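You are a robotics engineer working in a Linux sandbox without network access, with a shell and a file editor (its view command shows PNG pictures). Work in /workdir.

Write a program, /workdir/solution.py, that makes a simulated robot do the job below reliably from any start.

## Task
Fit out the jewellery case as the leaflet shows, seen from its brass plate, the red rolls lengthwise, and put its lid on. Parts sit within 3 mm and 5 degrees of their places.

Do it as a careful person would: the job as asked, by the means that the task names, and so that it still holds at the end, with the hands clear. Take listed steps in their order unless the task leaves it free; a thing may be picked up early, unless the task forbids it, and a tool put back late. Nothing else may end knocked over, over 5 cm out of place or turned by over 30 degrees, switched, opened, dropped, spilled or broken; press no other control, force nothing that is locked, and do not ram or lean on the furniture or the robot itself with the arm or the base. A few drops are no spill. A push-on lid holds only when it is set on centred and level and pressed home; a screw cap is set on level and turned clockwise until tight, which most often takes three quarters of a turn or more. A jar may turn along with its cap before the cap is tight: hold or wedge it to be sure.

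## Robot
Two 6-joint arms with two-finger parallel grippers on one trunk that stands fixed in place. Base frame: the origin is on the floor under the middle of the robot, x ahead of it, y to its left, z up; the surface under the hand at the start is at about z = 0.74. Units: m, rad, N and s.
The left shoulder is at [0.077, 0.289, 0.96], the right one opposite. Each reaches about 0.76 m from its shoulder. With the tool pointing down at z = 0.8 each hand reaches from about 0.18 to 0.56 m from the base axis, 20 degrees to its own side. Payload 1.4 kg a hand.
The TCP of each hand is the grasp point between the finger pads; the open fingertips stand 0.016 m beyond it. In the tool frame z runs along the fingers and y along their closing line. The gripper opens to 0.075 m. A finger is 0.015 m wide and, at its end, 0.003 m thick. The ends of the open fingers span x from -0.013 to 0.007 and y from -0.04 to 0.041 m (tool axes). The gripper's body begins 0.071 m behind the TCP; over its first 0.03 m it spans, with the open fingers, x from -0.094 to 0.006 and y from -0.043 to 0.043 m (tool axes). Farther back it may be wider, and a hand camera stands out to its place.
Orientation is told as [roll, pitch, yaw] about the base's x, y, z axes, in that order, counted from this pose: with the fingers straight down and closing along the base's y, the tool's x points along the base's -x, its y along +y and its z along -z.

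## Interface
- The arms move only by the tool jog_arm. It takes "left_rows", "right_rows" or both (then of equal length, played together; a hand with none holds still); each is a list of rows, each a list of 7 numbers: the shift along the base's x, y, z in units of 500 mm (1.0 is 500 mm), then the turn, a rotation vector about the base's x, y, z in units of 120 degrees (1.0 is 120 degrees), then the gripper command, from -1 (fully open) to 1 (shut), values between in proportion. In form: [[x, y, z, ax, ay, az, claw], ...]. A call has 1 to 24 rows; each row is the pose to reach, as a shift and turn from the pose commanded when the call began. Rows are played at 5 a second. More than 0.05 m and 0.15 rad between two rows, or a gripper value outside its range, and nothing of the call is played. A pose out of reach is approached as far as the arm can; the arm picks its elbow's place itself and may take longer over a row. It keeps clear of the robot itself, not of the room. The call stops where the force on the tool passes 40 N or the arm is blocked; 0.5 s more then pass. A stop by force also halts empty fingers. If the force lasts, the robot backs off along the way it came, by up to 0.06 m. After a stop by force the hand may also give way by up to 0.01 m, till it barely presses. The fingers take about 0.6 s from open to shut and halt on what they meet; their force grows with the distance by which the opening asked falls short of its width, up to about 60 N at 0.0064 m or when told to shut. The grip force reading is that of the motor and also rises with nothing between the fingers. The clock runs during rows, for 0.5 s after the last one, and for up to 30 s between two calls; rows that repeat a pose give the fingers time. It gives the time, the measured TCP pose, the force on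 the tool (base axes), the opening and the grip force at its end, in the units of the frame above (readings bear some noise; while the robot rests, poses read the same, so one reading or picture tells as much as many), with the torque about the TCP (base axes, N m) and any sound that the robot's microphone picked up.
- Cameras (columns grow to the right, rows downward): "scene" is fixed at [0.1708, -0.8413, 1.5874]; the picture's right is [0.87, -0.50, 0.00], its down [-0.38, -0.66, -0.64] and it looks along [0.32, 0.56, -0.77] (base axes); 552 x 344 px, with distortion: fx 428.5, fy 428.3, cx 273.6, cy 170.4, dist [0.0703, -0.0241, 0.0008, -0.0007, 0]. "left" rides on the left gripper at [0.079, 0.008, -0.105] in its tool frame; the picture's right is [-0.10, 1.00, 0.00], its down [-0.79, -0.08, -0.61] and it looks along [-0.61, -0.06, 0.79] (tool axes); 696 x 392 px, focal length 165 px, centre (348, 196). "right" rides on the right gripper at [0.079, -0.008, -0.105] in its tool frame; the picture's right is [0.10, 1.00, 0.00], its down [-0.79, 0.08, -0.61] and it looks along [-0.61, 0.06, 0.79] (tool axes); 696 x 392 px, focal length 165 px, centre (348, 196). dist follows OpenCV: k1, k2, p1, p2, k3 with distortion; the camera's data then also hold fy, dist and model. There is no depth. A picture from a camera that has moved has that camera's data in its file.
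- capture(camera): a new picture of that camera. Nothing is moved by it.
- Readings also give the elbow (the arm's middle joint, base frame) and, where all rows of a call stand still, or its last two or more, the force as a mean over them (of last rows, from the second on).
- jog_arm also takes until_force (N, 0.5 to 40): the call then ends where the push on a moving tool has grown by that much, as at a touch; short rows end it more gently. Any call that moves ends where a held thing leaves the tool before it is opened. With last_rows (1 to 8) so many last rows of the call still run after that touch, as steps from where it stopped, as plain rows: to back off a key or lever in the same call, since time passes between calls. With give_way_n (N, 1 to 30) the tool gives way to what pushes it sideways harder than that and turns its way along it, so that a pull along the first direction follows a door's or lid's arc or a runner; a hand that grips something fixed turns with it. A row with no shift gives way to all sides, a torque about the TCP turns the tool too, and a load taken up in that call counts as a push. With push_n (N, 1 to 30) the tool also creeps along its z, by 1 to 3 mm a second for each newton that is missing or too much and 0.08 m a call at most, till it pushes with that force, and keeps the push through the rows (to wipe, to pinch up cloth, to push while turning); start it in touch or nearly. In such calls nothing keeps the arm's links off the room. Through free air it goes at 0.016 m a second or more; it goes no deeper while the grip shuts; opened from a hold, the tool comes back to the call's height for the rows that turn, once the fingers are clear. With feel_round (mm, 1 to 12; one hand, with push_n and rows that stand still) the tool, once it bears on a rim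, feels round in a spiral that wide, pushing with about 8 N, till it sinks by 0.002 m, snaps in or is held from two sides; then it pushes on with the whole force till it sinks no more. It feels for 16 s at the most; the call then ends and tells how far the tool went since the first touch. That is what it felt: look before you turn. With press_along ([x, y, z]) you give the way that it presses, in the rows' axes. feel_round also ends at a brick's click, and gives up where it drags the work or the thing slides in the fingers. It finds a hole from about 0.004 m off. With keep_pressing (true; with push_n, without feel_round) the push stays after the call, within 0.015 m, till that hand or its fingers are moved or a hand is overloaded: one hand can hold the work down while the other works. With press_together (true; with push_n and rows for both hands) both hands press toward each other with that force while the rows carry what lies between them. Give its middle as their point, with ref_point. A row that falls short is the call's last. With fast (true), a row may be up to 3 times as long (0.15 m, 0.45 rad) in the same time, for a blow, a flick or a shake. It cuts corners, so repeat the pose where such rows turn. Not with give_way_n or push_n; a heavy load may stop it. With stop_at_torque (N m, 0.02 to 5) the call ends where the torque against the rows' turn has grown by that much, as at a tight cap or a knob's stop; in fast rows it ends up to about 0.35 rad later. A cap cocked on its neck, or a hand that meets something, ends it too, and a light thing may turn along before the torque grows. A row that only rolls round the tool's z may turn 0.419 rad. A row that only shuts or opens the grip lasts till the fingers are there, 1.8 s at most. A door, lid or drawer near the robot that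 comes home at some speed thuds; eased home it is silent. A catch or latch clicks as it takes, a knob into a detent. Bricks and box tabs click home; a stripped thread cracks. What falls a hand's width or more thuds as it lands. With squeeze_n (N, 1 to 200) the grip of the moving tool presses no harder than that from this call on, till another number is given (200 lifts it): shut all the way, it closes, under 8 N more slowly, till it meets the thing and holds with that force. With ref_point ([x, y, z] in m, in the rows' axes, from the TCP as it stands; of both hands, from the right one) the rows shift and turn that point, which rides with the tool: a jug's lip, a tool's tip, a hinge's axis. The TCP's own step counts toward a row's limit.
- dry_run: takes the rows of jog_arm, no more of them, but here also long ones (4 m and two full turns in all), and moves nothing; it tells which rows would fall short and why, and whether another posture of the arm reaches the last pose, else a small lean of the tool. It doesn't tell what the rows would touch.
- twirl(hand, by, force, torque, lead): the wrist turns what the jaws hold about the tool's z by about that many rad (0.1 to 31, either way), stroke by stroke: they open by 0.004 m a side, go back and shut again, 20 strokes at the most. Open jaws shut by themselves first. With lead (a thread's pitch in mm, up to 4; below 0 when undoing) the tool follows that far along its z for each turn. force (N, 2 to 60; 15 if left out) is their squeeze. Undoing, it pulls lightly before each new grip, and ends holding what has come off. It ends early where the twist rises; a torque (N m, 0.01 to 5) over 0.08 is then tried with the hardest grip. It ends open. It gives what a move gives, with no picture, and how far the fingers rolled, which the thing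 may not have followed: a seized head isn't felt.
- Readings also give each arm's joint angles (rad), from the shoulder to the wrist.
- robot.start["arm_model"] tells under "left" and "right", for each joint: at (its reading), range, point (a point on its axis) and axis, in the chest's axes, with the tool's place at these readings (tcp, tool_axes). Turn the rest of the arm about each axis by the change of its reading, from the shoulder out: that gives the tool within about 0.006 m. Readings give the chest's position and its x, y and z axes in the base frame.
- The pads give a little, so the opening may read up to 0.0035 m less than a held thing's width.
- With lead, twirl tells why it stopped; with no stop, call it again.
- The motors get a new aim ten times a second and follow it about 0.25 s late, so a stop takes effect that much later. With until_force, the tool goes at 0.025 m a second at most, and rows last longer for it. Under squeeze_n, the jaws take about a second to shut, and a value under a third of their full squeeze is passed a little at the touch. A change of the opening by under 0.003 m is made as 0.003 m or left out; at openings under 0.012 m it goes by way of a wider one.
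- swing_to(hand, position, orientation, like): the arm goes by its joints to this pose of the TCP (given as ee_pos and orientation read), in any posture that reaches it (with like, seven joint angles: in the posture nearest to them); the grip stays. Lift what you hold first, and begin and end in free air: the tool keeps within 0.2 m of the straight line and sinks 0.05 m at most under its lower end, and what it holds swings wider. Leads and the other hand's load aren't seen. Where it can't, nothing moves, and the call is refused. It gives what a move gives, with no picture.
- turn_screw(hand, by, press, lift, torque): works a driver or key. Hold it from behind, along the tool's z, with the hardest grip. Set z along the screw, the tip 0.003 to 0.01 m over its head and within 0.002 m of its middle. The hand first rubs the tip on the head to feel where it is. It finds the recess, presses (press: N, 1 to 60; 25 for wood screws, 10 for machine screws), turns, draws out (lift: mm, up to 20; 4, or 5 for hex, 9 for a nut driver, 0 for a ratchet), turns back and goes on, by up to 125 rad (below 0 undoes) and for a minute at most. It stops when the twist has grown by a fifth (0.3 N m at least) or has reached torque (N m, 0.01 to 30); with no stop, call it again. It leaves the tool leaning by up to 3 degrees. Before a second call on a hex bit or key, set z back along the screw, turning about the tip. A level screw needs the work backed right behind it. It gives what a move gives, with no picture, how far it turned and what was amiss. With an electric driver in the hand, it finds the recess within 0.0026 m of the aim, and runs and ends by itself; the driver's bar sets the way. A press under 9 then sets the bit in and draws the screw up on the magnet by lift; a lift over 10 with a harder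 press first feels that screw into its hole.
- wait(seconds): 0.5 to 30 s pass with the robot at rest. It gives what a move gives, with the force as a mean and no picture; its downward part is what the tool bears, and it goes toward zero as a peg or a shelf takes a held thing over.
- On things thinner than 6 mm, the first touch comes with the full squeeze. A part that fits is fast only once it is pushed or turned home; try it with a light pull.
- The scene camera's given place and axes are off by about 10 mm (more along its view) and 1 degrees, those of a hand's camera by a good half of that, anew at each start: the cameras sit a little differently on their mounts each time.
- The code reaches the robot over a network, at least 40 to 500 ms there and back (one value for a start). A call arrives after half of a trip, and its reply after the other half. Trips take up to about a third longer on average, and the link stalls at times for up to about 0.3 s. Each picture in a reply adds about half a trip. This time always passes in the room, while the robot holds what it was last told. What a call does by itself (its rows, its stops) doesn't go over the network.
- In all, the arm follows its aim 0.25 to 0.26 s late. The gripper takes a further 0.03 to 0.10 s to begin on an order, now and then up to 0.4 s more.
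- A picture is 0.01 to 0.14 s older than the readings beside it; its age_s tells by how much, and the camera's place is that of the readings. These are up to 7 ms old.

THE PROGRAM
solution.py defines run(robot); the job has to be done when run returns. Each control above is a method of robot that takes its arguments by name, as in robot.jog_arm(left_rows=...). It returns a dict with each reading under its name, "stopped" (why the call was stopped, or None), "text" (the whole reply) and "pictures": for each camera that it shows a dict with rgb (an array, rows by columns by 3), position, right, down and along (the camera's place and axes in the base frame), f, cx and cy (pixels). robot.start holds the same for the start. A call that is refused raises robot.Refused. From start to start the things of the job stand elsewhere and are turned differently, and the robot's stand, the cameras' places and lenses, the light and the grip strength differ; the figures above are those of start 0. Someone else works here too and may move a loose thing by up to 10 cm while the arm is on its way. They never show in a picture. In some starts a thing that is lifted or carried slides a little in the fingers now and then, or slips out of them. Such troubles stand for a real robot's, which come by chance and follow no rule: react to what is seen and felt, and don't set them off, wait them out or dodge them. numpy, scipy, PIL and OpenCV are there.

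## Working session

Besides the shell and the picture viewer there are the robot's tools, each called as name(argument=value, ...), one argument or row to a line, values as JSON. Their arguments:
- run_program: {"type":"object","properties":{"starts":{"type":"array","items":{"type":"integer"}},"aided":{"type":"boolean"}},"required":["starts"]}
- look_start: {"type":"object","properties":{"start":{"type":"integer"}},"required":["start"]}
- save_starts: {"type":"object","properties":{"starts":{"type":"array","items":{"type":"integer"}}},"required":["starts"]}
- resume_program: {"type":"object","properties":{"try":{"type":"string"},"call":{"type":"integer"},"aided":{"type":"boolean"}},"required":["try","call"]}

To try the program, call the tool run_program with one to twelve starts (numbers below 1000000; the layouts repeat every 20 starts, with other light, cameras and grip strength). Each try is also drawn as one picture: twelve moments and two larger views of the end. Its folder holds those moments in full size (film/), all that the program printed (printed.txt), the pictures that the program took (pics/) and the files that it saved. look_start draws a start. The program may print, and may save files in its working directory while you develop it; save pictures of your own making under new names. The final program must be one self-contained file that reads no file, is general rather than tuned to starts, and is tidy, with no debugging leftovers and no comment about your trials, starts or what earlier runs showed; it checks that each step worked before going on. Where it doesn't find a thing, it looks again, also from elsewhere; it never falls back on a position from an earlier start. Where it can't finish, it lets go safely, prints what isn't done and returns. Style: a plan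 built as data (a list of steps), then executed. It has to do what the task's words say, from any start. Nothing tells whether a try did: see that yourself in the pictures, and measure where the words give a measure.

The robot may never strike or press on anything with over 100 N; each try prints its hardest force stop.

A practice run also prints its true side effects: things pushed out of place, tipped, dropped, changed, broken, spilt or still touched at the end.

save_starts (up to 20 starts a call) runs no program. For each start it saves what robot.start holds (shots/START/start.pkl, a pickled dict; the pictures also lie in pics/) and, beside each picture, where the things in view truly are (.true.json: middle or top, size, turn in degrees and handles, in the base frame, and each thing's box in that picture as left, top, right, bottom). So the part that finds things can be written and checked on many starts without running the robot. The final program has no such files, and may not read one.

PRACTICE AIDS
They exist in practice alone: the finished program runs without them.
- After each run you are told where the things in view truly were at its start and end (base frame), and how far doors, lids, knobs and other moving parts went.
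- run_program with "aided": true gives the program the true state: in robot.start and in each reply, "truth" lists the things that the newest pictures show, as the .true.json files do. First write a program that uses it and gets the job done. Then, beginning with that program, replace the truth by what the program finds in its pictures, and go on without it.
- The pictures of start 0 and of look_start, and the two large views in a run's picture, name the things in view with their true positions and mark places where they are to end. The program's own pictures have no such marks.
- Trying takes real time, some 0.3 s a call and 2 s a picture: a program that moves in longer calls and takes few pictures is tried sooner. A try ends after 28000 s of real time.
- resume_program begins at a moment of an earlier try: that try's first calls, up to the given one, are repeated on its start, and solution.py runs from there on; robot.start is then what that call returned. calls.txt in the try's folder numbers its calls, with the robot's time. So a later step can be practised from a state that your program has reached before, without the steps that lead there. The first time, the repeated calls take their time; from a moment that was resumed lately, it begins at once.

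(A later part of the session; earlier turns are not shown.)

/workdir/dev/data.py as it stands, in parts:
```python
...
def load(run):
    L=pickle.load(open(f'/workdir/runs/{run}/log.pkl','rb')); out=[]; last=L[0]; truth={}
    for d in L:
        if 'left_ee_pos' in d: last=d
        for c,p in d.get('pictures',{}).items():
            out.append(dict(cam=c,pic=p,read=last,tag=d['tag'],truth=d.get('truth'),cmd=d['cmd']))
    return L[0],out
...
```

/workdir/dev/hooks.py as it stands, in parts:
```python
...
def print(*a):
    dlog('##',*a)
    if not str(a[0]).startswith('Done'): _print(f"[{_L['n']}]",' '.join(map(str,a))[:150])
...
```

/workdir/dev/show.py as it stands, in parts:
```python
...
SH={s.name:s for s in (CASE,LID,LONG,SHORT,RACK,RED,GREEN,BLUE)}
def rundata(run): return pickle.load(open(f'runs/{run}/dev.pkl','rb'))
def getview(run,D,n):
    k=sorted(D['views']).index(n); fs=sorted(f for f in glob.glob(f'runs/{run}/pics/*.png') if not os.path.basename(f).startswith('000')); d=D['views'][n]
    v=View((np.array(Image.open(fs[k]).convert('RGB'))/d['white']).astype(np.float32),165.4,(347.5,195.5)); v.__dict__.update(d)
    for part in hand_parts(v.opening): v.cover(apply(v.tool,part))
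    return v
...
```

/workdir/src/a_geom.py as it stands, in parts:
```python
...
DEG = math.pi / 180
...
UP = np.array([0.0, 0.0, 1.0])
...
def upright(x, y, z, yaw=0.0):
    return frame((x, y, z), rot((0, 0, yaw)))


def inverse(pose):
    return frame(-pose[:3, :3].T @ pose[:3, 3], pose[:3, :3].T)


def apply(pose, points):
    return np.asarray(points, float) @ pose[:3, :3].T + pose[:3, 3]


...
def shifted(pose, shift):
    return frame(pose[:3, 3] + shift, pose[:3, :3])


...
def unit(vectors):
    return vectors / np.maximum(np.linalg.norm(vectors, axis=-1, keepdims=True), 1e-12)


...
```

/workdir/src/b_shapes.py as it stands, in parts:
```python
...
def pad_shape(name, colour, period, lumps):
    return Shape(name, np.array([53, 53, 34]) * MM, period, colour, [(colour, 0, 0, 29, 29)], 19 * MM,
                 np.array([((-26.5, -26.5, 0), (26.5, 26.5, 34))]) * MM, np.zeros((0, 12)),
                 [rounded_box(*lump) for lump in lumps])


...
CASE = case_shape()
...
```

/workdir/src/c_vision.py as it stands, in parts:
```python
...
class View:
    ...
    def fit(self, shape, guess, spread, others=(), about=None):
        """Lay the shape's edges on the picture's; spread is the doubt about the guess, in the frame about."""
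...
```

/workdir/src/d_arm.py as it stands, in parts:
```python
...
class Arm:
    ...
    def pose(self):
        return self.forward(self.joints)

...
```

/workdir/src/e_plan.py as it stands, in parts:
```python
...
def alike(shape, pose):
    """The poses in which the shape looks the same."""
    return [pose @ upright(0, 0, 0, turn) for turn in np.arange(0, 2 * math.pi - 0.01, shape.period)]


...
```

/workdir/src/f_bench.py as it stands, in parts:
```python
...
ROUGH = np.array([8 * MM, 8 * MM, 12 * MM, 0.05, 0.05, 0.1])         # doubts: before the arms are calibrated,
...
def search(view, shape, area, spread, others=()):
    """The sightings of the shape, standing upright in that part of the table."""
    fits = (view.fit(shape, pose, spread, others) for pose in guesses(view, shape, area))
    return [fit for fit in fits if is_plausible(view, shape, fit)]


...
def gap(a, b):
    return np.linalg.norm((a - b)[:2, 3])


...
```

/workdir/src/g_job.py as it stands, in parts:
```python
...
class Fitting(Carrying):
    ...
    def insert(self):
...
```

```bash
cd /workdir; grep -n "=====" runs/018_start23/dev.txt; awk '/===== green/,/===== red/' runs/018_start23/dev.txt | cut -c1-170 | head -130
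```

```text
51:===== long divider cpu 29
119:===== short divider cpu 31
166:===== short divider cpu 32
235:===== green cushion cpu 34
===== green cushion cpu 34
plan right cost 0.2 lean [  0. -10.] head 90 part [265.4 102.0 735.3 | -0.2 0.2 8.4] spot False
148 approach<attempt r tip [-0.2 -2.3 71.4] F [-1 -2  0] w 74.7
149 look approach<attempt TRUE centre [-214.8 -215.1   -6.3] yaw 16 tilt 0
     fit* 149 green cushion 0.58/52 d [2.2 -1.7 0.3 | 0.0 -0.1 -0.2]
     fit green cushion 0.97/87 d [1.0 -3.6 -2.6 | 0.1 0.2 -2.2]
     fit* 149 green cushion 0.98/88 d [-0.0 0.2 -0.3 | 0.0 0.0 0.0]
     settle green cushion [269.5 89.3 737.1 | 0.1 0.2 7.8] None
150 take<attempt r tip [-0.4 -4.6 37.8] F [-3 -2  0] w 74.7
151 shake_to<take r tip [-1.8 -3.6 37.7] F [0 1 0] w 74.7
152 take<attempt r tip [ 0.4  1.3 20.6] F [1 0 1] w 74.7
153 grip<take r tip [ 0.7  1.1 20.6] F [1 1 0] w 52.1
154 take<attempt r off [-217.7 -215.9 44.6 | 0.1 0.1 105.1] h 44.6 44.5 F [ 1  2 -1] w 52.1
155 look check_hold<take TRUE centre [-215.8 -215.2   47.7] yaw 16 tilt 0
     fit green cushion 1.00/60 d [-1.0 1.0 2.1 | 0.5 -0.1 0.3]
     fit green cushion 1.00/61 d [-0.9 0.7 2.5 | 0.7 -0.1 0.4]
     learnt r [-1.2 -0.9 -5.2  1.6  0.4  1.5] [ 6.4 24.3 12.1]
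156 carry<hover r off [0.6 1.9 61.6 | 6.6 -6.9 -0.5] h 55.4 67.9 F [-2 -2 -1] w 52.1
157 look look<hover TRUE centre [-3.4 -1.3 64.7] yaw 0 tilt 9
     fit green cushion 0.97/58 d [-0.7 0.7 -0.1 | 0.9 0.1 -0.4] off [-0.2 2.6 61.5 | 7.5 -6.8 -0.9]
     fit green cushion 1.00/61 d [-0.9 1.9 -0.9 | 3.2 0.2 -0.4] off [-0.2 3.8 60.8 | 9.9 -6.7 -0.7]
     fit* 157 case 0.91/221 d [2.4 1.9 0.5 | 0.1 -0.0 -0.2]
     settle case [428.3 -152.3 739.9 | -0.0 0.1 -97.5] None
158 line_up<insert r off [0.6 5.1 44.2 | 7.7 -7.7 -0.2] h 37.2 51.3 F [1 1 0] w 52.1
159 shake_to<aim r off [7.8 6.0 45.6 | 7.4 -9.4 0.0] h 37.9 53.3 F [-1  0  0] w 52.1
160 look look<line_up TRUE centre [ 5.7 -1.3 49.7] yaw 1 tilt 11
     fit green cushion 0.95/57 d [-0.3 0.6 -0.1 | 0.5 -0.1 -0.3] off [7.5 6.7 45.5 | 7.9 -9.5 -0.2]
     fit green cushion 0.93/57 d [-0.4 1.5 -0.7 | 2.4 -0.0 -0.3] off [7.5 7.7 45.0 | 9.8 -9.4 -0.1]
     fit* 160 case 0.94/209 d [-0.7 -0.3 0.3 | 0.3 0.1 -0.0]
     settle case [428.0 -151.6 740.2 | 0.2 -0.1 -97.5] None
161 lower<lower_to r off [1.0 1.2 24.9 | 6.5 -6.9 -0.3] h 18.7 31.0 F [-3  0  1] w 52.1
162 relax<lower r off [1.4 0.9 25.7 | 6.5 -6.9 -0.4] h 19.5 31.9 F [1 0 0] w 52.1
163 press<tip_in r off [-8.3 -5.2 24.1 | 5.3 -4.9 -0.4] h 19.4 28.8 F [0 0 0] w 52.1
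164 press<tip_in r off [-12.8 -6.8 19.9 | 2.6 -1.4 -0.5] h 18.1 21.8 F [-1 -1  3] w 52.1
165 press<tip_in r off [-11.8 -7.2 18.9 | 0.4 0.8 -0.4] h 19.1 18.7 F [-1  0  5] w 52.1
166 press<tip_in r off [-8.3 -5.3 18.7 | -1.3 2.1 -0.5] h 20.3 17.1 F [-5 -2  8] w 52.1
RESULT green False  h 20.3 17.1
167 relax<insert r off [-7.4 -6.2 20.2 | -1.1 2.1 -0.6] h 21.6 18.7 F [-1  0  1] w 52.1
168 rise<insert r off [-5.8 -6.6 55.3 | -1.1 2.1 -0.8] h 56.8 53.8 F [0 1 0] w 52.1
169 carry<hover r off [3.3 1.0 59.8 | 6.2 -6.7 -0.4] h 53.8 65.7 F [ 2  1 -1] w 52.1
170 look look<hover TRUE centre [ 1.  -4.8 63.7] yaw 0 tilt 8
     fit green cushion 0.98/59 d [-0.6 0.3 0.1 | 0.3 0.4 -0.1] off [2.6 1.3 59.8 | 6.5 -6.4 -0.5]
     fit green cushion 0.95/58 d [-0.7 1.0 -0.4 | 1.7 0.4 -0.3] off [2.7 2.1 59.4 | 7.9 -6.3 -0.6]
     fit* 170 case 0.93/211 d [0.3 0.3 -0.0 | -0.3 -0.0 0.1]
     settle case [428.3 -151.9 740.2 | 0.0 0.1 -97.4] None
171 line_up<insert r off [1.1 1.4 42.4 | 7.1 -7.6 -0.4] h 35.7 49.2 F [-2  0 -1] w 52.1
172 shake_to<aim r off [9.7 6.2 44.2 | 8.2 -9.3 -0.3] h 36.2 52.2 F [-1  0 -1] w 52.1
173 look look<line_up TRUE centre [ 6.6 -0.2 48.7] yaw 1 tilt 11
     fit green cushion 0.93/56 d [-0.3 0.9 0.1 | 0.7 -0.1 -0.1] off [9.4 7.1 44.4 | 8.9 -9.4 -0.3]
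     fit green cushion 0.93/57 d [-0.5 1.9 -0.6 | 2.9 0.1 0.0] off [9.3 8.2 43.8 | 11.1 -9.1 0.0]
     fit* 173 case 0.90/205 d [0.2 0.3 0.2 | 0.0 -0.0 -0.1]
     settle case [428.6 -152.1 740.3 | 0.0 0.1 -97.5] None
174 lower<lower_to r off [1.5 2.8 23.1 | 7.5 -6.9 -0.2] h 16.5 29.7 F [-2 -1  1] w 52.1
175 relax<lower r off [1.8 2.9 23.5 | 7.6 -7.0 -0.2] h 16.8 30.2 F [ 0  1 -1] w 52.1
176 press<tip_in r off [-0.9 1.2 24.3 | 7.1 -6.4 -0.3] h 18.1 30.5 F [1 1 0] w 52.1
177 press<tip_in r off [-8.2 -4.2 19.6 | 3.4 -2.4 -0.1] h 16.9 22.3 F [-3 -2  3] w 52.1
178 press<tip_in r off [-8.5 -4.2 18.5 | 1.5 -0.5 -0.1] h 17.5 19.4 F [-3 -2  5] w 52.1
179 press<tip_in r off [-8.1 -3.7 18.3 | -0.5 1.8 0.1] h 19.3 17.2 F [-4 -2  5] w 52.1
RESULT green True  h 19.3 17.2
180 relax<let_go r off [-7.3 -4.6 19.5 | -0.4 1.8 -0.1] h 20.5 18.5 F [1 0 1] w 52.1
181 grip<let_go r off [-6.6 -5.0 19.5 | -0.3 1.7 -0.2] h 20.4 18.6 F [1 1 0] w 66.0
182 rise<let_go r tip [ -5.2  -4.5 101.8] F [-2 -1 -1] w 66.0
183 look is_home<comes_home TRUE centre [-6.5 -9.6 24.7] yaw 1 tilt 0
     fit* 183 case 0.91/268 d [0.3 -0.5 -0.3 | 0.1 0.1 -0.0]
     settle case [428.0 -152.3 740.0 | 0.2 0.1 -97.6] None
     fit green cushion 0.91/61 d [-8.8 0.7 8.0 | -0.0 -0.2 0.8] off [-8.8 0.7 8.0 | -0.0 -0.2 0.8]
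## Not yet home: the green cushion stands 8 mm too high
RESULT out False [-8.8 0.7 8.0 | -0.0 -0.2 0.8]
plan right cost 5.1 lean [  0. -10.] head 0 part [448.8 -154.4 754.4 | 0.2 -0.2 -6.8] spot False
184 approach<attempt r tip [ 0.5  0.8 69.4] F [-1  0 -2] w 75.0
185 look approach<attempt TRUE centre [-6.5 -9.6 24.7] yaw 1 tilt 0
     fit* 185 green cushion 0.78/70 d [-1.1 -8.2 15.1 | -1.7 12.9 -1.5]
     settle green cushion [446.6 -162.4 769.5 | -0.8 12.7 -8.2] None
186 take<attempt r tip [-0.8 -1.5 41.4] F [4 2 0] w 75.0
187 shake_to<take r tip [-3.3 -2.4 41.4] F [0 0 0] w 75.0
188 take<attempt r tip [ 2.3 -0.  20.2] F [-2 -1  0] w 75.0
189 grip<take r tip [ 2.6  0.1 20.3] F [0 0 0] w 52.4
190 take<attempt r off [-8.5 -7.5 81.0 | -1.3 12.0 -0.7] h 87.2 74.9 F [3 1 0] w 52.4
191 look check_hold<take TRUE centre [-6.6 -8.6 82.7] yaw 1 tilt 1
     fit green cushion 0.74/46 d [-0.1 0.0 -0.4 | -0.1 -1.1 0.1] off [-8.7 -7.5 80.6 | -1.4 10.9 -0.5]
     fit green cushion 0.86/54 d [3.2 0.3 -1.6 | 0.3 -11.6 0.6] off [-5.7 -7.3 78.8 | -1.0 0.4 0.0]
     learnt r [-1.5 -2.2 -4.6  0.5 -2.  -0.8] [ 6.7 24.9 20.1]
192 carry<hover r off [0.8 0.2 58.1 | 6.0 -6.3 -0.3] h 52.4 63.8 F [-1  0 -2] w 52.4
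193 look look<hover TRUE centre [-3.1 -4.2 61.7] yaw 1 tilt 10
     fit green cushion 0.75/47 d [0.1 0.3 -0.3 | 0.1 -0.1 0.7] off [0.9 0.5 57.8 | 6.0 -6.5 0.5]
     fit green cushion 0.73/45 d [0.5 0.2 -0.6 | -0.0 -1.4 0.6] off [1.3 0.4 57.6 | 5.9 -7.7 0.2]
     fit* 193 case 0.91/269 d [-1.5 -0.9 0.5 | -0.4 -0.0 0.0]
     settle case [427.3 -150.7 740.5 | -0.1 0.5 -97.6] None
194 line_up<insert r off [3.5 2.3 44.4 | 7.3 -8.1 0.4] h 37.3 51.5 F [1 0 0] w 52.4
195 shake_to<aim r off [7.6 4.9 44.7 | 7.8 -8.9 0.2] h 37.1 52.4 F [0 0 0] w 52.4
196 look look<line_up TRUE centre [ 2.4  1.4 48.7] yaw 1 tilt 13
     fit green cushion 0.55/34 d [-0.1 -0.0 0.3 | 0.6 -0.1 0.1] off [7.5 4.8 45.0 | 8.4 -9.0 0.4]
     fit green cushion 0.61/38 d [-0.9 -0.8 1.6 | 0.5 -1.1 -0.0] off [6.5 3.9 46.1 | 8.3 -10.0 0.1]
     fit* 196 case 0.91/264 d [0.1 0.4 -0.1 | 0.0 -0.0 -0.1]
     settle case [427.7 -150.9 740.4 | -0.1 0.4 -97.6] None
197 shake_to<aim r off [10.8 6.1 45.3 | 8.8 -9.8 0.3] h 36.8 53.8 F [ 0  1 -1] w 52.4
198 shake_to<aim r off [7.4 5.1 45.4 | 8.5 -9.1 0.3] h 37.4 53.5 F [-1  0 -1] w 52.4
199 shake_to<aim r off [7.6 5.4 45.5 | 8.5 -9.1 0.2] h 37.4 53.6 F [ 1  0 -1] w 52.4
200 lower<lower_to r off [-0.9 2.8 26.1 | 7.5 -6.6 0.1] h 19.7 32.6 F [-2 -1  1] w 52.4
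201 relax<lower r off [-0.4 3.4 27.0 | 7.5 -6.7 0.3] h 20.5 33.5 F [ 1  1 -1] w 52.4
202 press<tip_in r off [-10.6 -6.8 26.2 | 5.2 -4.8 -0.0] h 21.6 30.8 F [ 1  0 -1] w 52.4
203 press<tip_in r off [-6.8 -4.4 22.5 | 3.3 -2.8 0.4] h 19.7 25.3 F [-2 -1  3] w 52.4
204 press<tip_in r off [-7.7 -6.0 20.1 | 1.0 -0.1 0.4] h 19.5 20.6 F [-4 -2  3] w 52.4
205 press<tip_in r off [-7.2 -4.5 19.6 | -0.8 1.5 0.2] h 20.7 18.5 F [-6 -2  3] w 52.4
RESULT green False  h 20.7 18.5
206 relax<insert r off [-7.5 -5.2 20.7 | -0.9 1.5 0.3] h 21.9 19.6 F [2 0 1] w 52.4
207 rise<insert r off [-4.6 -4.2 58.8 | -0.7 1.1 0.2] h 59.6 58.0 F [3 0 1] w 52.4
208 carry<hover r off [1.3 0.4 58.5 | 6.1 -6.4 -0.5] h 52.7 64.3 F [ 4  2 -1] w 52.4
209 look look<hover TRUE centre [-1.3 -2.  62.7] yaw 0 tilt 9
     fit green cushion 0.79/49 d [1.0 0.7 -0.2 | -0.1 -0.4 0.2] off [2.3 1.2 58.5 | 6.0 -6.8 -0.3]
     fit green cushion 0.77/48 d [1.5 0.7 -0.4 | -0.1 -1.9 0.2] off [2.8 1.1 58.3 | 6.0 -8.3 -0.4]
     fit* 209 case 0.89/262 d [-0.6 -0.5 0.6 | 0.1 -0.0 0.1]
     settle case [427.3 -150.2 741.0 | -0.1 0.4 -97.5] None
210 line_up<insert r off [1.7 2.3 41.6 | 7.0 -7.5 -0.3] h 34.9 48.2 F [ 2  0 -1] w 52.4
211 shake_to<aim r off [8.1 6.1 41.6 | 8.0 -8.7 0.1] h 33.9 49.3 F [0 0 0] w 52.4
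212 look look<line_up TRUE centre [ 3.3  2.5 46.7] yaw 0 tilt 12
     fit green cushion 0.63/39 d [0.4 0.5 -0.6 | 0.4 -0.1 0.4] off [8.6 6.7 41.1 | 8.3 -8.8 0.5]
     fit green cushion 0.63/40 d [0.5 0.5 -0.9 | 0.5 -0.2 0.2] off [8.8 6.7 40.8 | 8.4 -8.9 0.4]
     fit* 212 case 0.93/265 d [0.4 -0.1 -0.7 | -0.0 0.2 -0.0]
     settle case [427.1 -150.6 740.3 | 0.0 0.5 -97.5] None
213 shake_to<aim r off [8.7 6.8 41.8 | 8.0 -8.8 0.2] h 34.1 49.6 F [1 0 0] w 52.4
214 lower<lower_to r off [2.6 3.6 26.5 | 7.1 -6.9 0.1] h 20.0 33.0 F [-2  0  1] w 52.4
215 relax<lower r off [3.0 3.4 27.2 | 7.1 -7.0 0.1] h 20.7 33.6 F [1 1 0] w 52.4
216 press<tip_in r off [-8.5 -4.2 26.6 | 5.4 -4.7 -0.0] h 21.9 31.2 F [0 0 0] w 52.4
217 press<tip_in r off [-11.2 -5.7 20.8 | 3.1 -1.9 0.2] h 18.5 23.1 F [-5 -2  1] w 52.4
218 press<tip_in r off [-11.1 -6.1 19.0 | 0.7 0.4 0.3] h 18.9 19.1 F [-1  0  4] w 52.4
219 press<tip_in r off [-10.0 -5.0 18.7 | -1.0 2.5 0.2] h 20.3 17.1 F [-6 -3  5] w 52.4
RESULT green False  h 20.3 17.1
220 relax<insert r off [-9.7 -6.4 20.4 | -1.0 2.6 -0.0] h 22.0 18.7 F [4 1 2] w 52.4
221 rise<insert r off [-7.9 -6.1 56.6 | -0.7 2.0 -0.1] h 57.8 55.3 F [4 2 0] w 52.4
```

```bash
cd /workdir; cat > dev/bias.py <<'E'
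import re,sys,glob,numpy as np
np.set_printoptions(suppress=True,precision=1,linewidth=200)
num=lambda s:[float(x) for x in re.findall(r'-?\d+\.?\d*',s)]
allr={}
for run in sys.argv[1:]:
  for d in sorted(glob.glob(f'runs/{int(run):03d}_start*')):
    L=open(d+'/dev.txt').read().split('\n'); cur=None; out=[]; lean=None; first=True
    for i,l in enumerate(L):
        if l.startswith('====='): cur=l.split()[1]; first=True
        if l.startswith('plan'): lean=num(l.split('lean')[1].split('head')[0])[1]
        if 'look<line_up TRUE' in l and cur in('green','red','blue','lid') and 'off' in L[i+1] and first:
            t=np.array(num(l.split('centre')[1].split('yaw')[0])); e=np.array(num(L[i+1].split('off')[1])[:3])
            # first contact height after lowering
            j=next(k for k in range(i,len(L)) if 'relax<lower' in L[k]); h=num(L[j].split(' h ')[1])[0]
            k=next(k for k in range(i,len(L)) if L[k].startswith('RESULT'))
            out.append('%s l%d %s h%.0f %s'%(cur[0],-lean,e-t,h,L[k].split()[-4][0])); first=False
            allr.setdefault(cur,[]).append(e-t)
    print(d[5:],' | '.join(out))
for k,v in allr.items(): v=np.array(v); print(k,len(v),'z mean %.1f sd %.1f'%(v[:,2].mean(),v[:,2].std()),'xy rms',np.sqrt((v[:,:2]**2).mean(0)))
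E
python dev/bias.py 15 17 18
```

```text
015_start1 g l17 [ 2.5 -1.2 -4.2] h14 T | r l10 [ 0.5  0.6 -4. ] h17 T | r l17 [-5.1 -1.3 -1.4] h16 T | b l17 [-1.3 -6.5 -1.8] h21 F | b l17 [ 2.4 -6.6 -1.3] h19 T | l l17 [ 1.6 -1.1  2.6] h2 T
015_start11 g l24 [ 1.2  1.2 -0.4] h17 T | r l10 [ 0.5  2.6 -2.7] h17 T | r l17 [ 5.1  1.5 -1.2] h18 T | b l10 [-0.4  0.4 -2.4] h16 T | b l10 [ 2.5 -0.5 -2.4] h20 T | l l30 [ 2.4 -2.7  2.7] h1 F
015_start14 g l35 [ 0.7 -0.3 -1.9] h16 T | r l-20 [-3.9  0.9 -3.8] h14 T | r l10 [ 4.5 -0.4 -2.3] h15 T | b l17 [ 1.9  6.7 -1.2] h20 T | b l17 [ 5.8  3.  -0.9] h20 T | l l10 [ 0.2 -1.3  2.5] h5 T
015_start3 g l10 [ 2.   5.7 -1.1] h16 T | r l-10 [ 4.2 -1.3 -2.2] h20 T | r l30 [-1.9 -4.7 -0.5] h17 T | b l10 [ 2.9  0.2 -2.7] h16 T | b l17 [-1.1 -0.9 -2.6] h16 T | l l10 [1.9 1.6 2.6] h4 T
015_start4 g l10 [ 1.3  1.2 -3.6] h15 T | r l-20 [ 1.1 -3.9 -5.4] h16 F | r l10 [ 4.2  5.7 -2.6] h16 T | b l10 [ 4.7  0.1 -2.4] h19 T | b l30 [ 8.6  3.5 -2.1] h22 F | l l10 [0.5 0.9 2.8] h2 T
015_start5 
015_start7 
015_start9 g l17 [ 2.8 -5.9 -0.8] h18 T | r l0 [-5.1  2.1 -2.3] h19 T | r l10 [ 0.5 -3.1 -2.7] h17 T | b l10 [-3.4  0.  -2. ] h14 F | b l10 [-1.6 -0.9 -4.7] h15 T | l l10 [-0.6  1.8  2.7] h4 T
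017_start0 
017_start10 
017_start15 
017_start17 
017_start18 
017_start19 
017_start3 
017_start8 
018_start20 g l39 [ 2.  -1.  -1.4] h18 F | r l17 [-0.1 -1.3 -2.8] h17 T | r l17 [-5.6 -1.1 -1.7] h17 T | b l17 [ 6.3 -2.8 -2. ] h20 T | b l24 [ 9.   3.9 -2.8] h21 F | l l30 [ 0.3 -2.3  2.3] h3 T
018_start22 g l24 [ 2.3 -0.3 -1.4] h17 F | r l10 [ 0.3  0.3 -3.4] h19 T | r l17 [-4.5 -1.8 -1.2] h16 T | b l17 [ 7.5 -0.7 -1.6] h20 T | b l24 [ 8.   4.8 -2.8] h19 T | l l30 [-0.4 -2.8  3.3] h2 F
018_start23 g l10 [ 1.8  8.  -4.2] h20 F
018_start26 g l10 [ 2.2  1.5 -3. ] h17 T | r l17 [ 4.7 -1.7 -1.3] h18 T | r l17 [ 1.5  0.3 -2.8] h17 T | b l24 [ 6.2 -3.3 -0.5] h20 T | b l10 [ 6.   2.5 -1.8] h17 T | l l17 [-2.9 -0.6  3.3] h3 T
018_start28 g l17 [-1.9  1.4 -3.1] h15 T | r l10 [-1.4 -1.5 -3.3] h16 T | r l24 [ 5.5  2.9 -1. ] h18 T | b l10 [-1.7  0.5 -2.8] h15 T | b l24 [11.2 -2.8 -1.7] h20 F | l l10 [-1.8  2.2  4. ] h5 T
018_start32 g l24 [ 5.9 -1.5 -1.3] h21 T | r l17 [-6.   1.5 -1.5] h20 T | r l10 [-2.   2.6 -3.2] h16 T | b l10 [-1.5 -5.1 -4.2] h20 T | b l10 [ 0.9 -0.2 -3.7] h17 T | l l10 [-0.4  3.4  3.1] h0 T
018_start33 g l39 [5.5 0.8 0.1] h18 T | r l24 [ 2.5 -5.7  0.2] h18 T | r l24 [-3.5 -5.5 -0.8] h20 T | b l17 [-0.3  2.4 -0.7] h18 T | b l17 [-0.3 -2.7 -2.1] h16 T | l l30 [-0.7 -0.4  3.4] h5 T
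018_start35 g l39 [-1.8  0.5 -1.6] h16 F | r l10 [ 0.9  2.5 -3.3] h18 T | r l24 [ 6.3  1.2 -1. ] h20 T | b l10 [ 0.4 -1.2 -3.2] h16 T | b l24 [ 7.2 -2.9 -1.7] h19 T | l l17 [-0.3  3.2  3.8] h4 T
018_start37 g l17 [ 4.2 -6.5 -1.7] h18 T | r l10 [ 0.1 -3.2 -3.4] h15 T | r l24 [-1.8 -5.9 -0.2] h18 T | b l10 [ 0.1  1.4 -2.9] h16 T | b l17 [ 1.5  1.  -2.7] h16 T | l l44 [0.  2.5 4.1] h-2 F
018_start39 g l24 [ 1.7  5.4 -0.9] h20 T | r l30 [ 2.5 -3.2  0.3] h19 T | r l35 [ 1.  -2.5 -1.7] h18 F | b l17 [ 3.1 -1.8 -3. ] h18 F | b l17 [ 0.9 -1.1 -2.3] h16 T
green 16 z mean -1.9 sd 1.3 xy rms [2.9 3.7]
red 30 z mean -2.1 sd 1.3 xy rms [3.5 2.9]
blue 30 z mean -2.3 sd 0.9 xy rms [4.8 3.1]
lid 14 z mean 3.1 sd 0.6 xy rms [1.3 2.1]
```

```bash
cd /workdir; cat dev/t13.py | head -40; python - <<'E'
import pickle,sys
sys.path.insert(0,'/workdir')
D=pickle.load(open('runs/018_start23/dev.pkl','rb'))
v=D['views'][160]
for t in v['truth']: print(t)
E
```

```text
from show import *
import re
def profile(view,shape,pose):
    xs=np.arange(-150,151)*MM
    P=lambda y: view.pixels(apply(pose,np.stack([xs,np.full_like(xs,y*MM),np.full_like(xs,24*MM)],-1)))
    L=lambda y: np.log(sample(view.image,P(y)[None],cv2.INTER_LINEAR)[0]@np.array(TINTS['light'])+10)
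    c=L(0)-np.maximum(L(4.5),L(-4.5))
    s=(np.clip(c/0.15,0,1)-0.5)*view.shows(P(0))
    n=int(shape.size[0]/MM)//2*2+1
    tot=np.convolve(s,np.ones(n),'same')-0.02*abs(xs/MM)
    return xs[tot.argmax()]
for run in sorted(glob.glob('runs/015*')):
    run=run[5:]; D=rundata(run); T=open(f'runs/{run}/dev.txt').read()
    for m in re.finditer(r'(\d+) look is_home\S* TRUE centre \[(.*)\] yaw (\S+) tilt (\S+)',T):
        n=int(m.group(1)); tr=np.array(m.group(2).split(),float)
        F=[f for f in D['fits'] if f['n']==n and 'divider' in f['name']]
        if not F or tr[2]<3: continue
        v=getview(run,D,n); place=F[0]['guess']; shape=aspects(SH[F[0]['name']])[-1]; others=F[0]['others']
        fit=max([v.fit(shape,raised(place,h*MM),SLOTTED,others) for h in (0,6,14,24)],key=weight_of)
        f2=max([fit]+[v.fit(shape,fit.pose@frame((x*MM,0,0)),SLOTTED/2,others) for x in range(-44,45,4)],key=lambda f:f.share+f.count/5000)
        dx=profile(v,shape,fit.pose); f3=v.fit(shape,fit.pose@frame((dx,0,0)),SLOTTED/3,others)
        o=lambda f: '%5.1f %4.1f %5.1f (%.2f)'%(*(twist_of(inverse(place)@f.pose)[[0,2]]*1e3+[12*twist_of(inverse(place)@f.pose)[4],0]),twist_of(inverse(place)@f.pose)[4]/DEG,f.share)
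        print(run[4:],n,shape.name[:5],'true',tr[[0,2]],m.group(4),'|',o(fit),'|',o(f2),'|',o(f3))
{'name': 'walnut jewellery case', 'centre': [0.431, -0.143, 0.755], 'size': [0.198, 0.14, 0.031], 'yaw': -96.0, 'tilt': 0, 'foot_top_z': [0.74, 0.771]}
{'name': 'long divider', 'centre': [0.431, -0.143, 0.759], 'size': [0.179, 0.005, 0.024], 'yaw': -96.0, 'tilt': 0, 'foot_top_z': [0.747, 0.771]}
{'name': 'short divider', 'centre': [0.435, -0.113, 0.759], 'size': [0.12, 0.005, 0.024], 'yaw': -6.0, 'tilt': 0, 'foot_top_z': [0.747, 0.771]}
{'name': 'short divider', 'centre': [0.428, -0.172, 0.759], 'size': [0.12, 0.005, 0.024], 'yaw': -6.0, 'tilt': 0, 'foot_top_z': [0.747, 0.771]}
{'name': 'red ring pad', 'centre': [0.39, 0.177, 0.757], 'size': [0.053, 0.053, 0.034], 'yaw': 120.0, 'tilt': 0, 'foot_top_z': [0.74, 0.774]}
{'name': 'red ring pad', 'centre': [0.257, -0.204, 0.757], 'size': [0.053, 0.053, 0.034], 'yaw': -128.0, 'tilt': 0, 'foot_top_z': [0.74, 0.774]}
{'name': 'green brooch cushion', 'centre': [0.466, -0.148, 0.813], 'size': [0.053, 0.053, 0.034], 'yaw': 85.0, 'tilt': 11, 'foot_top_z': [0.789, 0.836]}
{'name': 'blue stud pad', 'centre': [0.337, -0.379, 0.757], 'size': [0.053, 0.053, 0.034], 'yaw': -45.0, 'tilt': 0, 'foot_top_z': [0.74, 0.774]}
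{'name': 'blue stud pad', 'centre': [0.557, -0.154, 0.757], 'size': [0.053, 0.053, 0.034], 'yaw': 93.0, 'tilt': 0, 'foot_top_z': [0.74, 0.774]}
{'name': 'glazed case lid', 'centre': [0.518, -0.405, 0.764], 'size': [0.198, 0.139, 0.048], 'yaw': 82.0, 'tilt': 0, 'foot_top_z': [0.74, 0.788]}
{'name': 'leaflet', 'centre': [0.726, -0.221, 0.873], 'size': [0.42, 0.193, 0.265], 'yaw': -89.0, 'tilt': 0, 'foot_top_z': [0.74, 1.005]}
{'name': 'divider rack', 'centre': [0.576, 0.129, 0.746], 'size': [0.1, 0.104, 0.012], 'yaw': -100.0, 'tilt': 0, 'foot_top_z': [0.74, 0.752]}
{'name': 'green reel', 'centre': [0.32, 0.75, 0.75], 'size': [0.044, 0.044, 0.02], 'yaw': -80.0, 'tilt': 0, 'foot_top_z': [0.74, 0.76]}
{'name': 'yellow carton', 'centre': [0.43, 0.73, 0.751], 'size': [0.05, 0.036, 0.022], 'yaw': -95.0, 'tilt': 0, 'foot_top_z': [0.74, 0.762]}
{'name': 'pink postal box right front ear', 'centre': [0.253, 0.882, 0.741], 'handles': [[0.232, 0.886, 0.741]], 'moves': 'turns', 'axis': [0.0, 1.0, 0.0], 'pivot': [0.28, 0.881, 0.741], 'now': -0.0, 'shut_open': [90.0, 0.0]}
{'name': 'pink postal box right side', 'centre': [0.343, 0.882, 0.741], 'moves': 'turns', 'axis': [-1.0, 0.0, 0.0], 'pivot': [0.343, 0.903, 0.741], 'now': 0.0, 'shut_open': [90.0, 0.0]}
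```

```bash
cd /workdir; cat dev/show.py; python dev/show.py big 18_23 160 183 196
```

```text
from lib import *
from PIL import Image
SH={s.name:s for s in (CASE,LID,LONG,SHORT,RACK,RED,GREEN,BLUE)}
def rundata(run): return pickle.load(open(f'runs/{run}/dev.pkl','rb'))
def getview(run,D,n):
    k=sorted(D['views']).index(n); fs=sorted(f for f in glob.glob(f'runs/{run}/pics/*.png') if not os.path.basename(f).startswith('000')); d=D['views'][n]
    v=View((np.array(Image.open(fs[k]).convert('RGB'))/d['white']).astype(np.float32),165.4,(347.5,195.5)); v.__dict__.update(d)
    for part in hand_parts(v.opening): v.cover(apply(v.tool,part))
    return v
def rname(a): r,s=a.split('_'); return f'{int(r):03d}_start{s}'
if __name__=='__main__':
    ims=[]; box=(228,0,468,200); S=2.2; cols=3; raw=False
    for a in sys.argv[1:]:
        if a=='wide': box=(108,0,588,260); S=1.5; cols=2
        elif a=='big': S=3.2; cols=2
        elif a=='raw': raw=True
        elif '_' in a: run=rname(a); D=rundata(run)
        else:
            n=int(a); v=getview(run,D,n); F={}
            for f in D['fits']:
                if f['n']==n and f['share']>=F.get(f['name'],f)['share'] and not raw: F[f['name']]=f
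            ims.append(draw(v.image*1.25,[f['px'] for f in F.values()],box,S,text=f'{run} {n} '+' '.join(f"{k[:5]} {f['share']:.2f}" for k,f in F.items())))
    mont(ims,'v/a.png',cols=min(cols,len(ims)))
```

View /workdir/v/a.png

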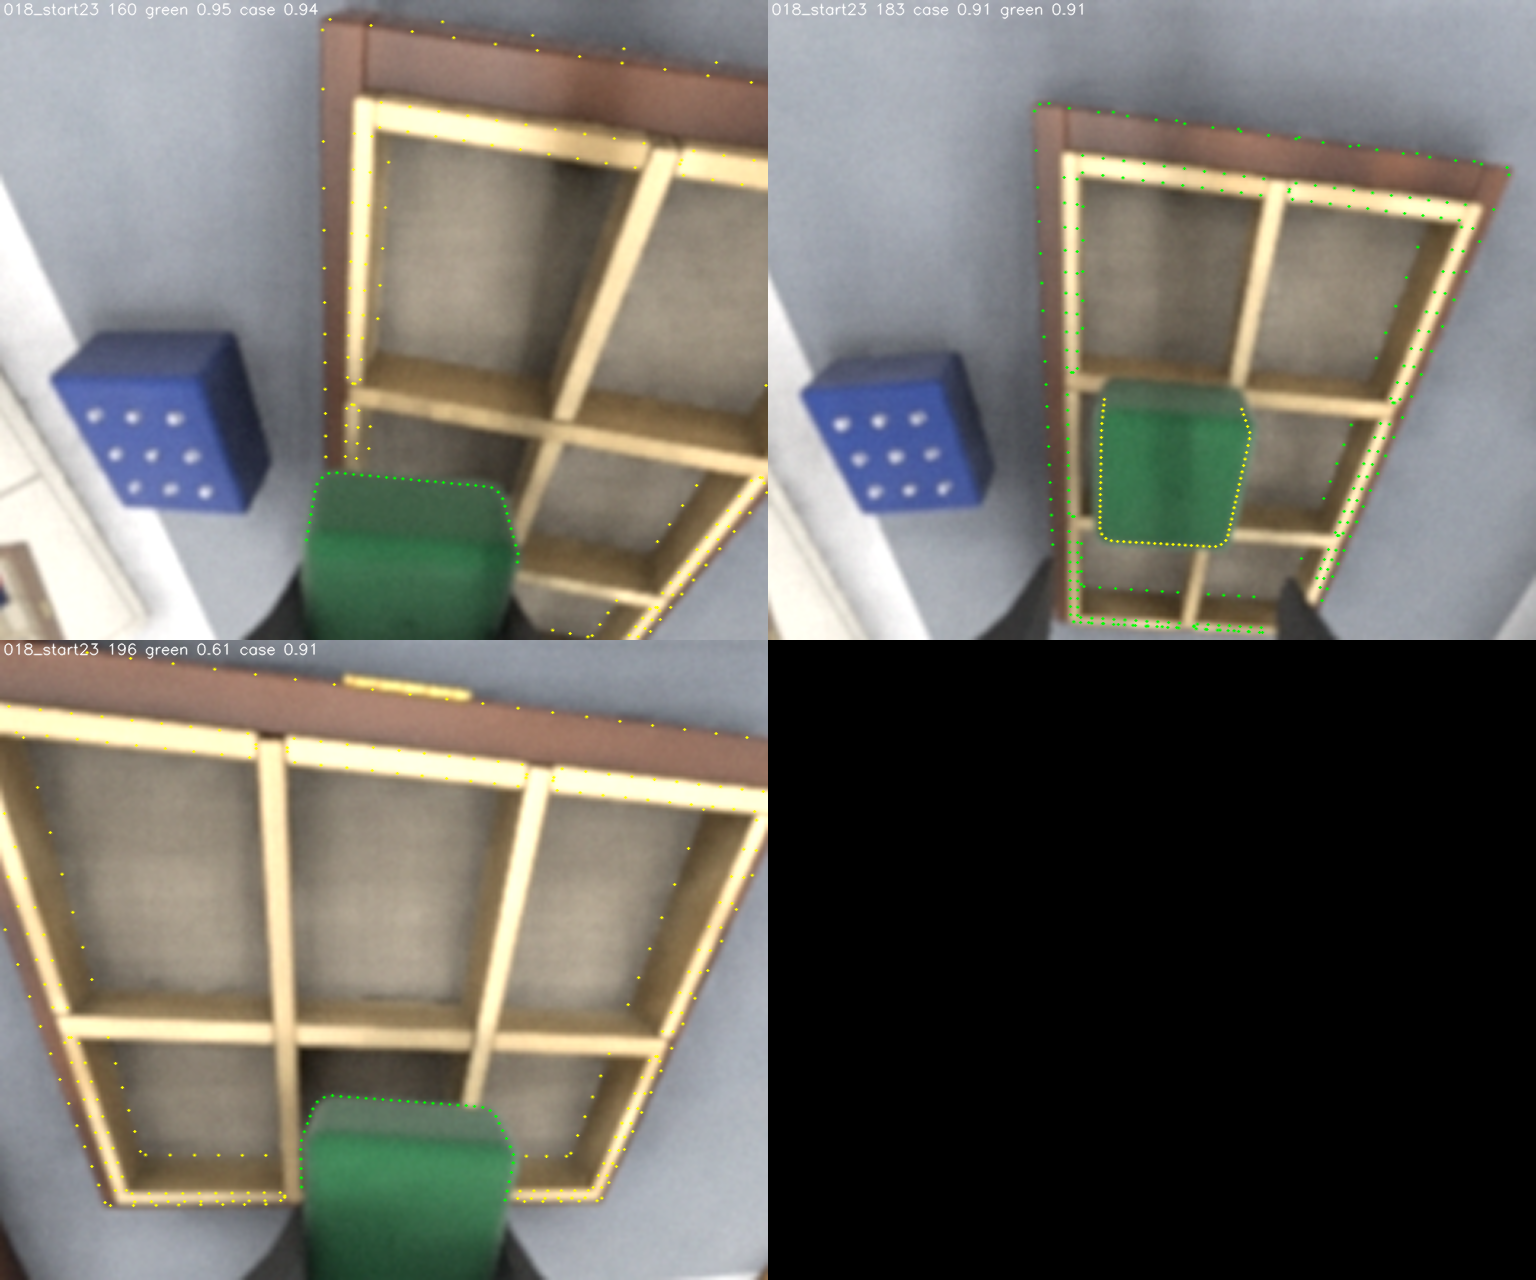

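```bash
cd /workdir; cat > dev/bias2.py <<'E'
from show import *
import re
np.set_printoptions(suppress=True,precision=1,linewidth=200)
R={}
for r in sys.argv[1:]:
  for run in sorted(glob.glob(f'runs/{int(r):03d}*')):
    run=run[5:]
    if not os.path.exists(f'runs/{run}/dev.pkl'): continue
    D=rundata(run); T=open(f'runs/{run}/dev.txt').read(); out=[]
    for sec in T.split('=====')[1:]:
        m=re.search(r'(\d+) look look<line_up',sec)
        if not m: continue
        n=int(m.group(1)); F=[f for f in D['fits'] if f['n']==n]
        P=[f for f in F if 'pad' in f['name'] or 'cushion' in f['name']]; C=[f for f in F if f['name']=='case']
        if not P or not C: continue
        p=P[1] if P[1]['share']>P[0]['share']+.07 else P[0]; c=max(C,key=lambda f:f['share'])
        v=D['views'][n]; tc=[t for t in v['truth'] if 'walnut' in t['name']][0]; TC=upright(*tc['centre'][:2],.74,tc['yaw']*DEG)
        TC=max(alike(CASE,TC),key=lambda q:q[:3,0]@c['pose'][:3,0])
        ce=apply(p['pose'],(0,0,.017)); tp=min((t for t in v['truth'] if p['name'].split()[0] in t['name']),key=lambda t:np.linalg.norm(t['centre']-ce))
        e=apply(inverse(c['pose']),ce)-apply(inverse(TC),tp['centre'])
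        e=c['pose'][:3,:3]@e; y=unit(v['tool'][:3,1]*(1,1,0)); x=np.cross(y,UP)
        e=np.array([e@x,e@y,e[2]])*1e3; out.append('%s %s'%(p['name'][0],e)); R.setdefault(p['name'],[]).append(e)
    print(run[4:],' '.join(out))
for k,v in R.items(): print(k,np.mean(v,0),np.std(v,0))
E
python dev/bias2.py 15 18
```

```text
start1 g [ 4.4 -0.  -4.3] r [ 1.9  0.3 -4.6] r [ 2.9 -0.3 -1.8] b [ 3.9  0.2 -2.7] b [ 4.   0.8 -2.5]
start11 g [ 2.4 -0.7 -1.2] r [ 1.9 -0.1 -3.3] r [ 3.1 -0.8 -1.4] b [ 2.3  0.2 -3.1] b [ 1.1 -0.  -3.1]
start14 g [ 3.6  0.1 -2.8] r [ 3.   1.  -3.9] r [ 3.  -0.7 -2.7] b [ 3.6 -0.3 -1.8] b [ 3.1  1.3 -2.2]
start3 g [ 3.3  0.5 -1.6] r [ 0.8  0.4 -2.2] r [ 2.3 -0.  -1.5] b [ 1.3  1.  -3.5] b [ 0.7  0.6 -3.2]
start4 g [ 2.9 -0.1 -4.2] r [ 2.2  0.9 -6.7] r [ 2.6 -1.4 -3.6] b [ 3.3  0.2 -3. ] b [ 5.9  0.6 -2.4]
start5 
start7 
start9 g [ 3.5 -0.7 -1.6] r [ 1.7  0.2 -2.4] r [ 2.3 -0.1 -2.9] b [ 1.7  1.  -2.7] b [ 1.4 -1.  -5. ]
start20 g [ 3.6 -0.3 -1.7] r [ 1.7  0.1 -2.5] r [ 2.6 -0.3 -1.6] b [ 3.9 -1.  -2.5] b [ 7.5  0.3 -3. ]
start22 g [ 3.9  0.1 -2.2] r [ 2.1 -0.2 -3.8] r [ 2.5 -0.8 -1.6] b [ 4.6  0.3 -2.6] b [ 2.7  1.8 -1.6]
start23 g [ 5.   0.4 -5. ]
start26 g [ 2.9 -0.8 -3.5] r [ 3.4  0.8 -1.9] r [ 2.4  1.9 -2.7] b [ 3.5 -0.9 -1.5] b [ 3.1  0.3 -2.8]
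start28 g [ 2.8  0.6 -3.8] r [ 2.4 -0.2 -3.5] r [ 2.8  0.1 -1.6] b [ 2.5  1.3 -3.8] b [ 5.6 -2.  -4. ]
start32 g [ 3.5  0.5 -1.4] r [ 3.3  0.9 -2.1] r [ 2.9 -1.  -3.5] b [ 3.   1.5 -3.8] b [ 2.4  1.  -5. ]
start33 g [ 3.  -0.3 -0.8] r [ 3.3  0.2 -0.9] r [ 3.  -1.  -1.5] b [ 1.3 -0.2 -1.9] b [ 1.4 -0.8 -2.6]
start35 g [ 3.  -0.1 -1.9] r [ 2.6 -0.1 -3.5] r [ 3.7 -0.4 -1.6] b [ 1.5 -0.  -4.1] b [ 4.4 -0.9 -2.7]
start37 g [ 3.   1.  -2.7] r [ 2.6  0.4 -3.7] r [ 2.4 -0.9 -1.2] b [ 1.6 -0.  -3.4] b [ 2.2  0.3 -3.8]
green cushion [ 3.4  0.  -2.6] [0.7 0.5 1.3]
red pad [ 2.6 -0.  -2.7] [0.6 0.7 1.2]
blue pad [ 3.   0.2 -3. ] [1.6 0.9 0.9]
```

```bash
cd /workdir; cat > dev/bias3.py <<'E'
from show import *
import re
np.set_printoptions(suppress=True,precision=2,linewidth=200)
def mk(name,w,hh=0):
    if name[0]=='g': return pad_shape(name,"green",math.pi/2,[((-w,-w,0),(w,w,34+hh),5.4)])
    if name[0]=='b': return pad_shape(name,"blue",math.pi/2,[((-w,-w,0),(w,w,34+hh),1.7)])
    k=w/26.5
    return pad_shape(name,"red",math.pi,[((-w,-w,0),(w,w,26+hh),1.1)]+[((-w,k*(y-8.5),14),(w,k*(y+8.5),34.2+hh),5.5) for y in (-17.9,0,17.9)])
V=[(26.5,0),(26.25,0),(26.0,0),(25.75,0),(26.25,-.5),(26,-1)]
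R={}
for r in sys.argv[1:]:
  for run in sorted(glob.glob(f'runs/{int(r):03d}*')):
    run=run[5:]
    if not os.path.exists(f'runs/{run}/dev.pkl'): continue
    D=rundata(run); T=open(f'runs/{run}/dev.txt').read(); out=[]
    for sec in T.split('=====')[1:]:
      for kind,pat in (('hand',r'(\d+) look look<line_up'),('table',r'(\d+) look approach')):
        m=re.search(pat,sec)
        if not m: continue
        n=int(m.group(1)); F=[f for f in D['fits'] if f['n']==n]
        P=[f for f in F if 'pad' in f['name'] or 'cushion' in f['name']]
        if not P: continue
        p=max(P,key=lambda f:f['share']); v=getview(run,D,n)
        tc=[t for t in v.truth if 'walnut' in t['name']]
        if not tc: continue
        tc=tc[0]; TC=upright(*tc['centre'][:2],.74,tc['yaw']*DEG)
        c=v.fit(CASE,TC,ROUGH/2,[(p['pose'],SH[p['name']].boxes)])
        if c.share<.8 or c.count<100 or gap(c.pose,p['pose'])>.2: continue
        ce=apply(p['pose'],(0,0,.017)); tp=min((t for t in v.truth if p['name'].split()[0] in t['name']),key=lambda t:np.linalg.norm(t['centre']-ce))
        tw=apply(c.pose@inverse(TC),tp['centre'])
        y=unit(v.tool[:3,1]*(1,1,0)); x=np.cross(y,UP)
        for w in V:
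            f=v.fit(mk(p['name'],*w),shifted(p['pose'],tw-ce),(.003,.003,.003,.01,.01,.01),p['others'])
            if f.share<.7: continue
            e=apply(f.pose,(0,0,.017))-tw
            R.setdefault((kind,p['name'],w),[]).append([e@x*1e3,e@y*1e3,e[2]*1e3,f.share])
for k,v in sorted(R.items()): print(k,len(v),np.median(v,0),np.std(v,0))
E
time python dev/bias3.py 15 18
```

```text
('hand', 'blue pad', (25.75, 0)) 1 [ 1.72  0.41 -0.71  0.97] [0. 0. 0. 0.]
('hand', 'blue pad', (26, -1)) 1 [ 2.07  0.32 -0.46  0.98] [0. 0. 0. 0.]
('hand', 'blue pad', (26.0, 0)) 1 [ 2.62  0.41 -1.24  1.  ] [0. 0. 0. 0.]
('hand', 'blue pad', (26.25, -0.5)) 1 [ 3.31  0.37 -1.43  0.98] [0. 0. 0. 0.]
('hand', 'blue pad', (26.25, 0)) 1 [ 3.53  0.42 -1.78  0.98] [0. 0. 0. 0.]
('hand', 'blue pad', (26.5, 0)) 1 [ 4.51  0.41 -2.37  0.98] [0. 0. 0. 0.]
('hand', 'green cushion', (25.75, 0)) 10 [ 0.59 -0.15 -0.48  0.9 ] [0.79 0.57 0.83 0.04]
('hand', 'green cushion', (26, -1)) 10 [ 0.92 -0.2  -0.34  0.93] [0.61 0.59 0.8  0.03]
('hand', 'green cushion', (26.0, 0)) 10 [ 1.46 -0.1  -1.08  0.91] [0.68 0.56 0.93 0.04]
('hand', 'green cushion', (26.25, -0.5)) 10 [ 2.01 -0.08 -1.37  0.93] [0.59 0.56 0.94 0.03]
('hand', 'green cushion', (26.25, 0)) 10 [ 2.3  -0.06 -1.73  0.92] [0.62 0.55 1.02 0.03]
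('hand', 'green cushion', (26.5, 0)) 10 [ 3.19 -0.01 -2.41  0.91] [0.58 0.55 1.11 0.04]
('hand', 'red pad', (25.75, 0)) 11 [ 0.3  -0.19 -0.41  0.85] [0.54 0.76 0.52 0.07]
('hand', 'red pad', (26, -1)) 11 [ 0.91 -0.17 -0.3   0.87] [0.57 0.79 0.51 0.04]
('hand', 'red pad', (26.0, 0)) 11 [ 1.13 -0.01 -1.35  0.85] [0.52 0.67 0.55 0.06]
('hand', 'red pad', (26.25, -0.5)) 11 [ 1.84 -0.01 -1.62  0.87] [0.59 0.65 0.59 0.05]
('hand', 'red pad', (26.25, 0)) 11 [ 1.9  -0.09 -2.05  0.88] [0.57 0.6  0.63 0.05]
('hand', 'red pad', (26.5, 0)) 11 [ 2.56 -0.16 -2.77  0.85] [0.66 0.54 0.73 0.06]
('table', 'green cushion', (25.75, 0)) 2 [-0.59  0.53 -1.23  0.96] [1.76 0.14 0.06 0.01]
('table', 'green cushion', (26, -1)) 2 [-0.24  0.56 -1.1   0.94] [1.76 0.11 0.08 0.01]
('table', 'green cushion', (26.0, 0)) 2 [ 0.26  0.56 -2.27  0.96] [1.74 0.11 0.07 0.  ]
('table', 'green cushion', (26.25, -0.5)) 2 [ 0.85  0.62 -2.73  0.94] [1.74 0.06 0.09 0.01]
('table', 'green cushion', (26.25, 0)) 2 [ 1.12  0.61 -3.34  0.96] [1.74 0.07 0.1  0.  ]
('table', 'green cushion', (26.5, 0)) 2 [ 1.96  0.66 -4.39  0.96] [1.73 0.02 0.14 0.  ]
('table', 'red pad', (25.75, 0)) 1 [-3.83 -3.78  0.8   0.91] [0. 0. 0. 0.]
('table', 'red pad', (26, -1)) 1 [-3.21 -3.75  0.53  0.89] [0. 0. 0. 0.]
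('table', 'red pad', (26.0, 0)) 1 [-3.03 -3.72 -0.42  0.89] [0. 0. 0. 0.]
('table', 'red pad', (26.25, -0.5)) 1 [-2.32 -3.68 -1.16  0.89] [0. 0. 0. 0.]
('table', 'red pad', (26.25, 0)) 1 [-2.22 -3.66 -1.63  0.89] [0. 0. 0. 0.]
('table', 'red pad', (26.5, 0)) 1 [-1.44 -3.61 -2.87  0.89] [0. 0. 0. 0.]
real	0m7.086s
user	0m13.470s
sys	0m0.124s
```

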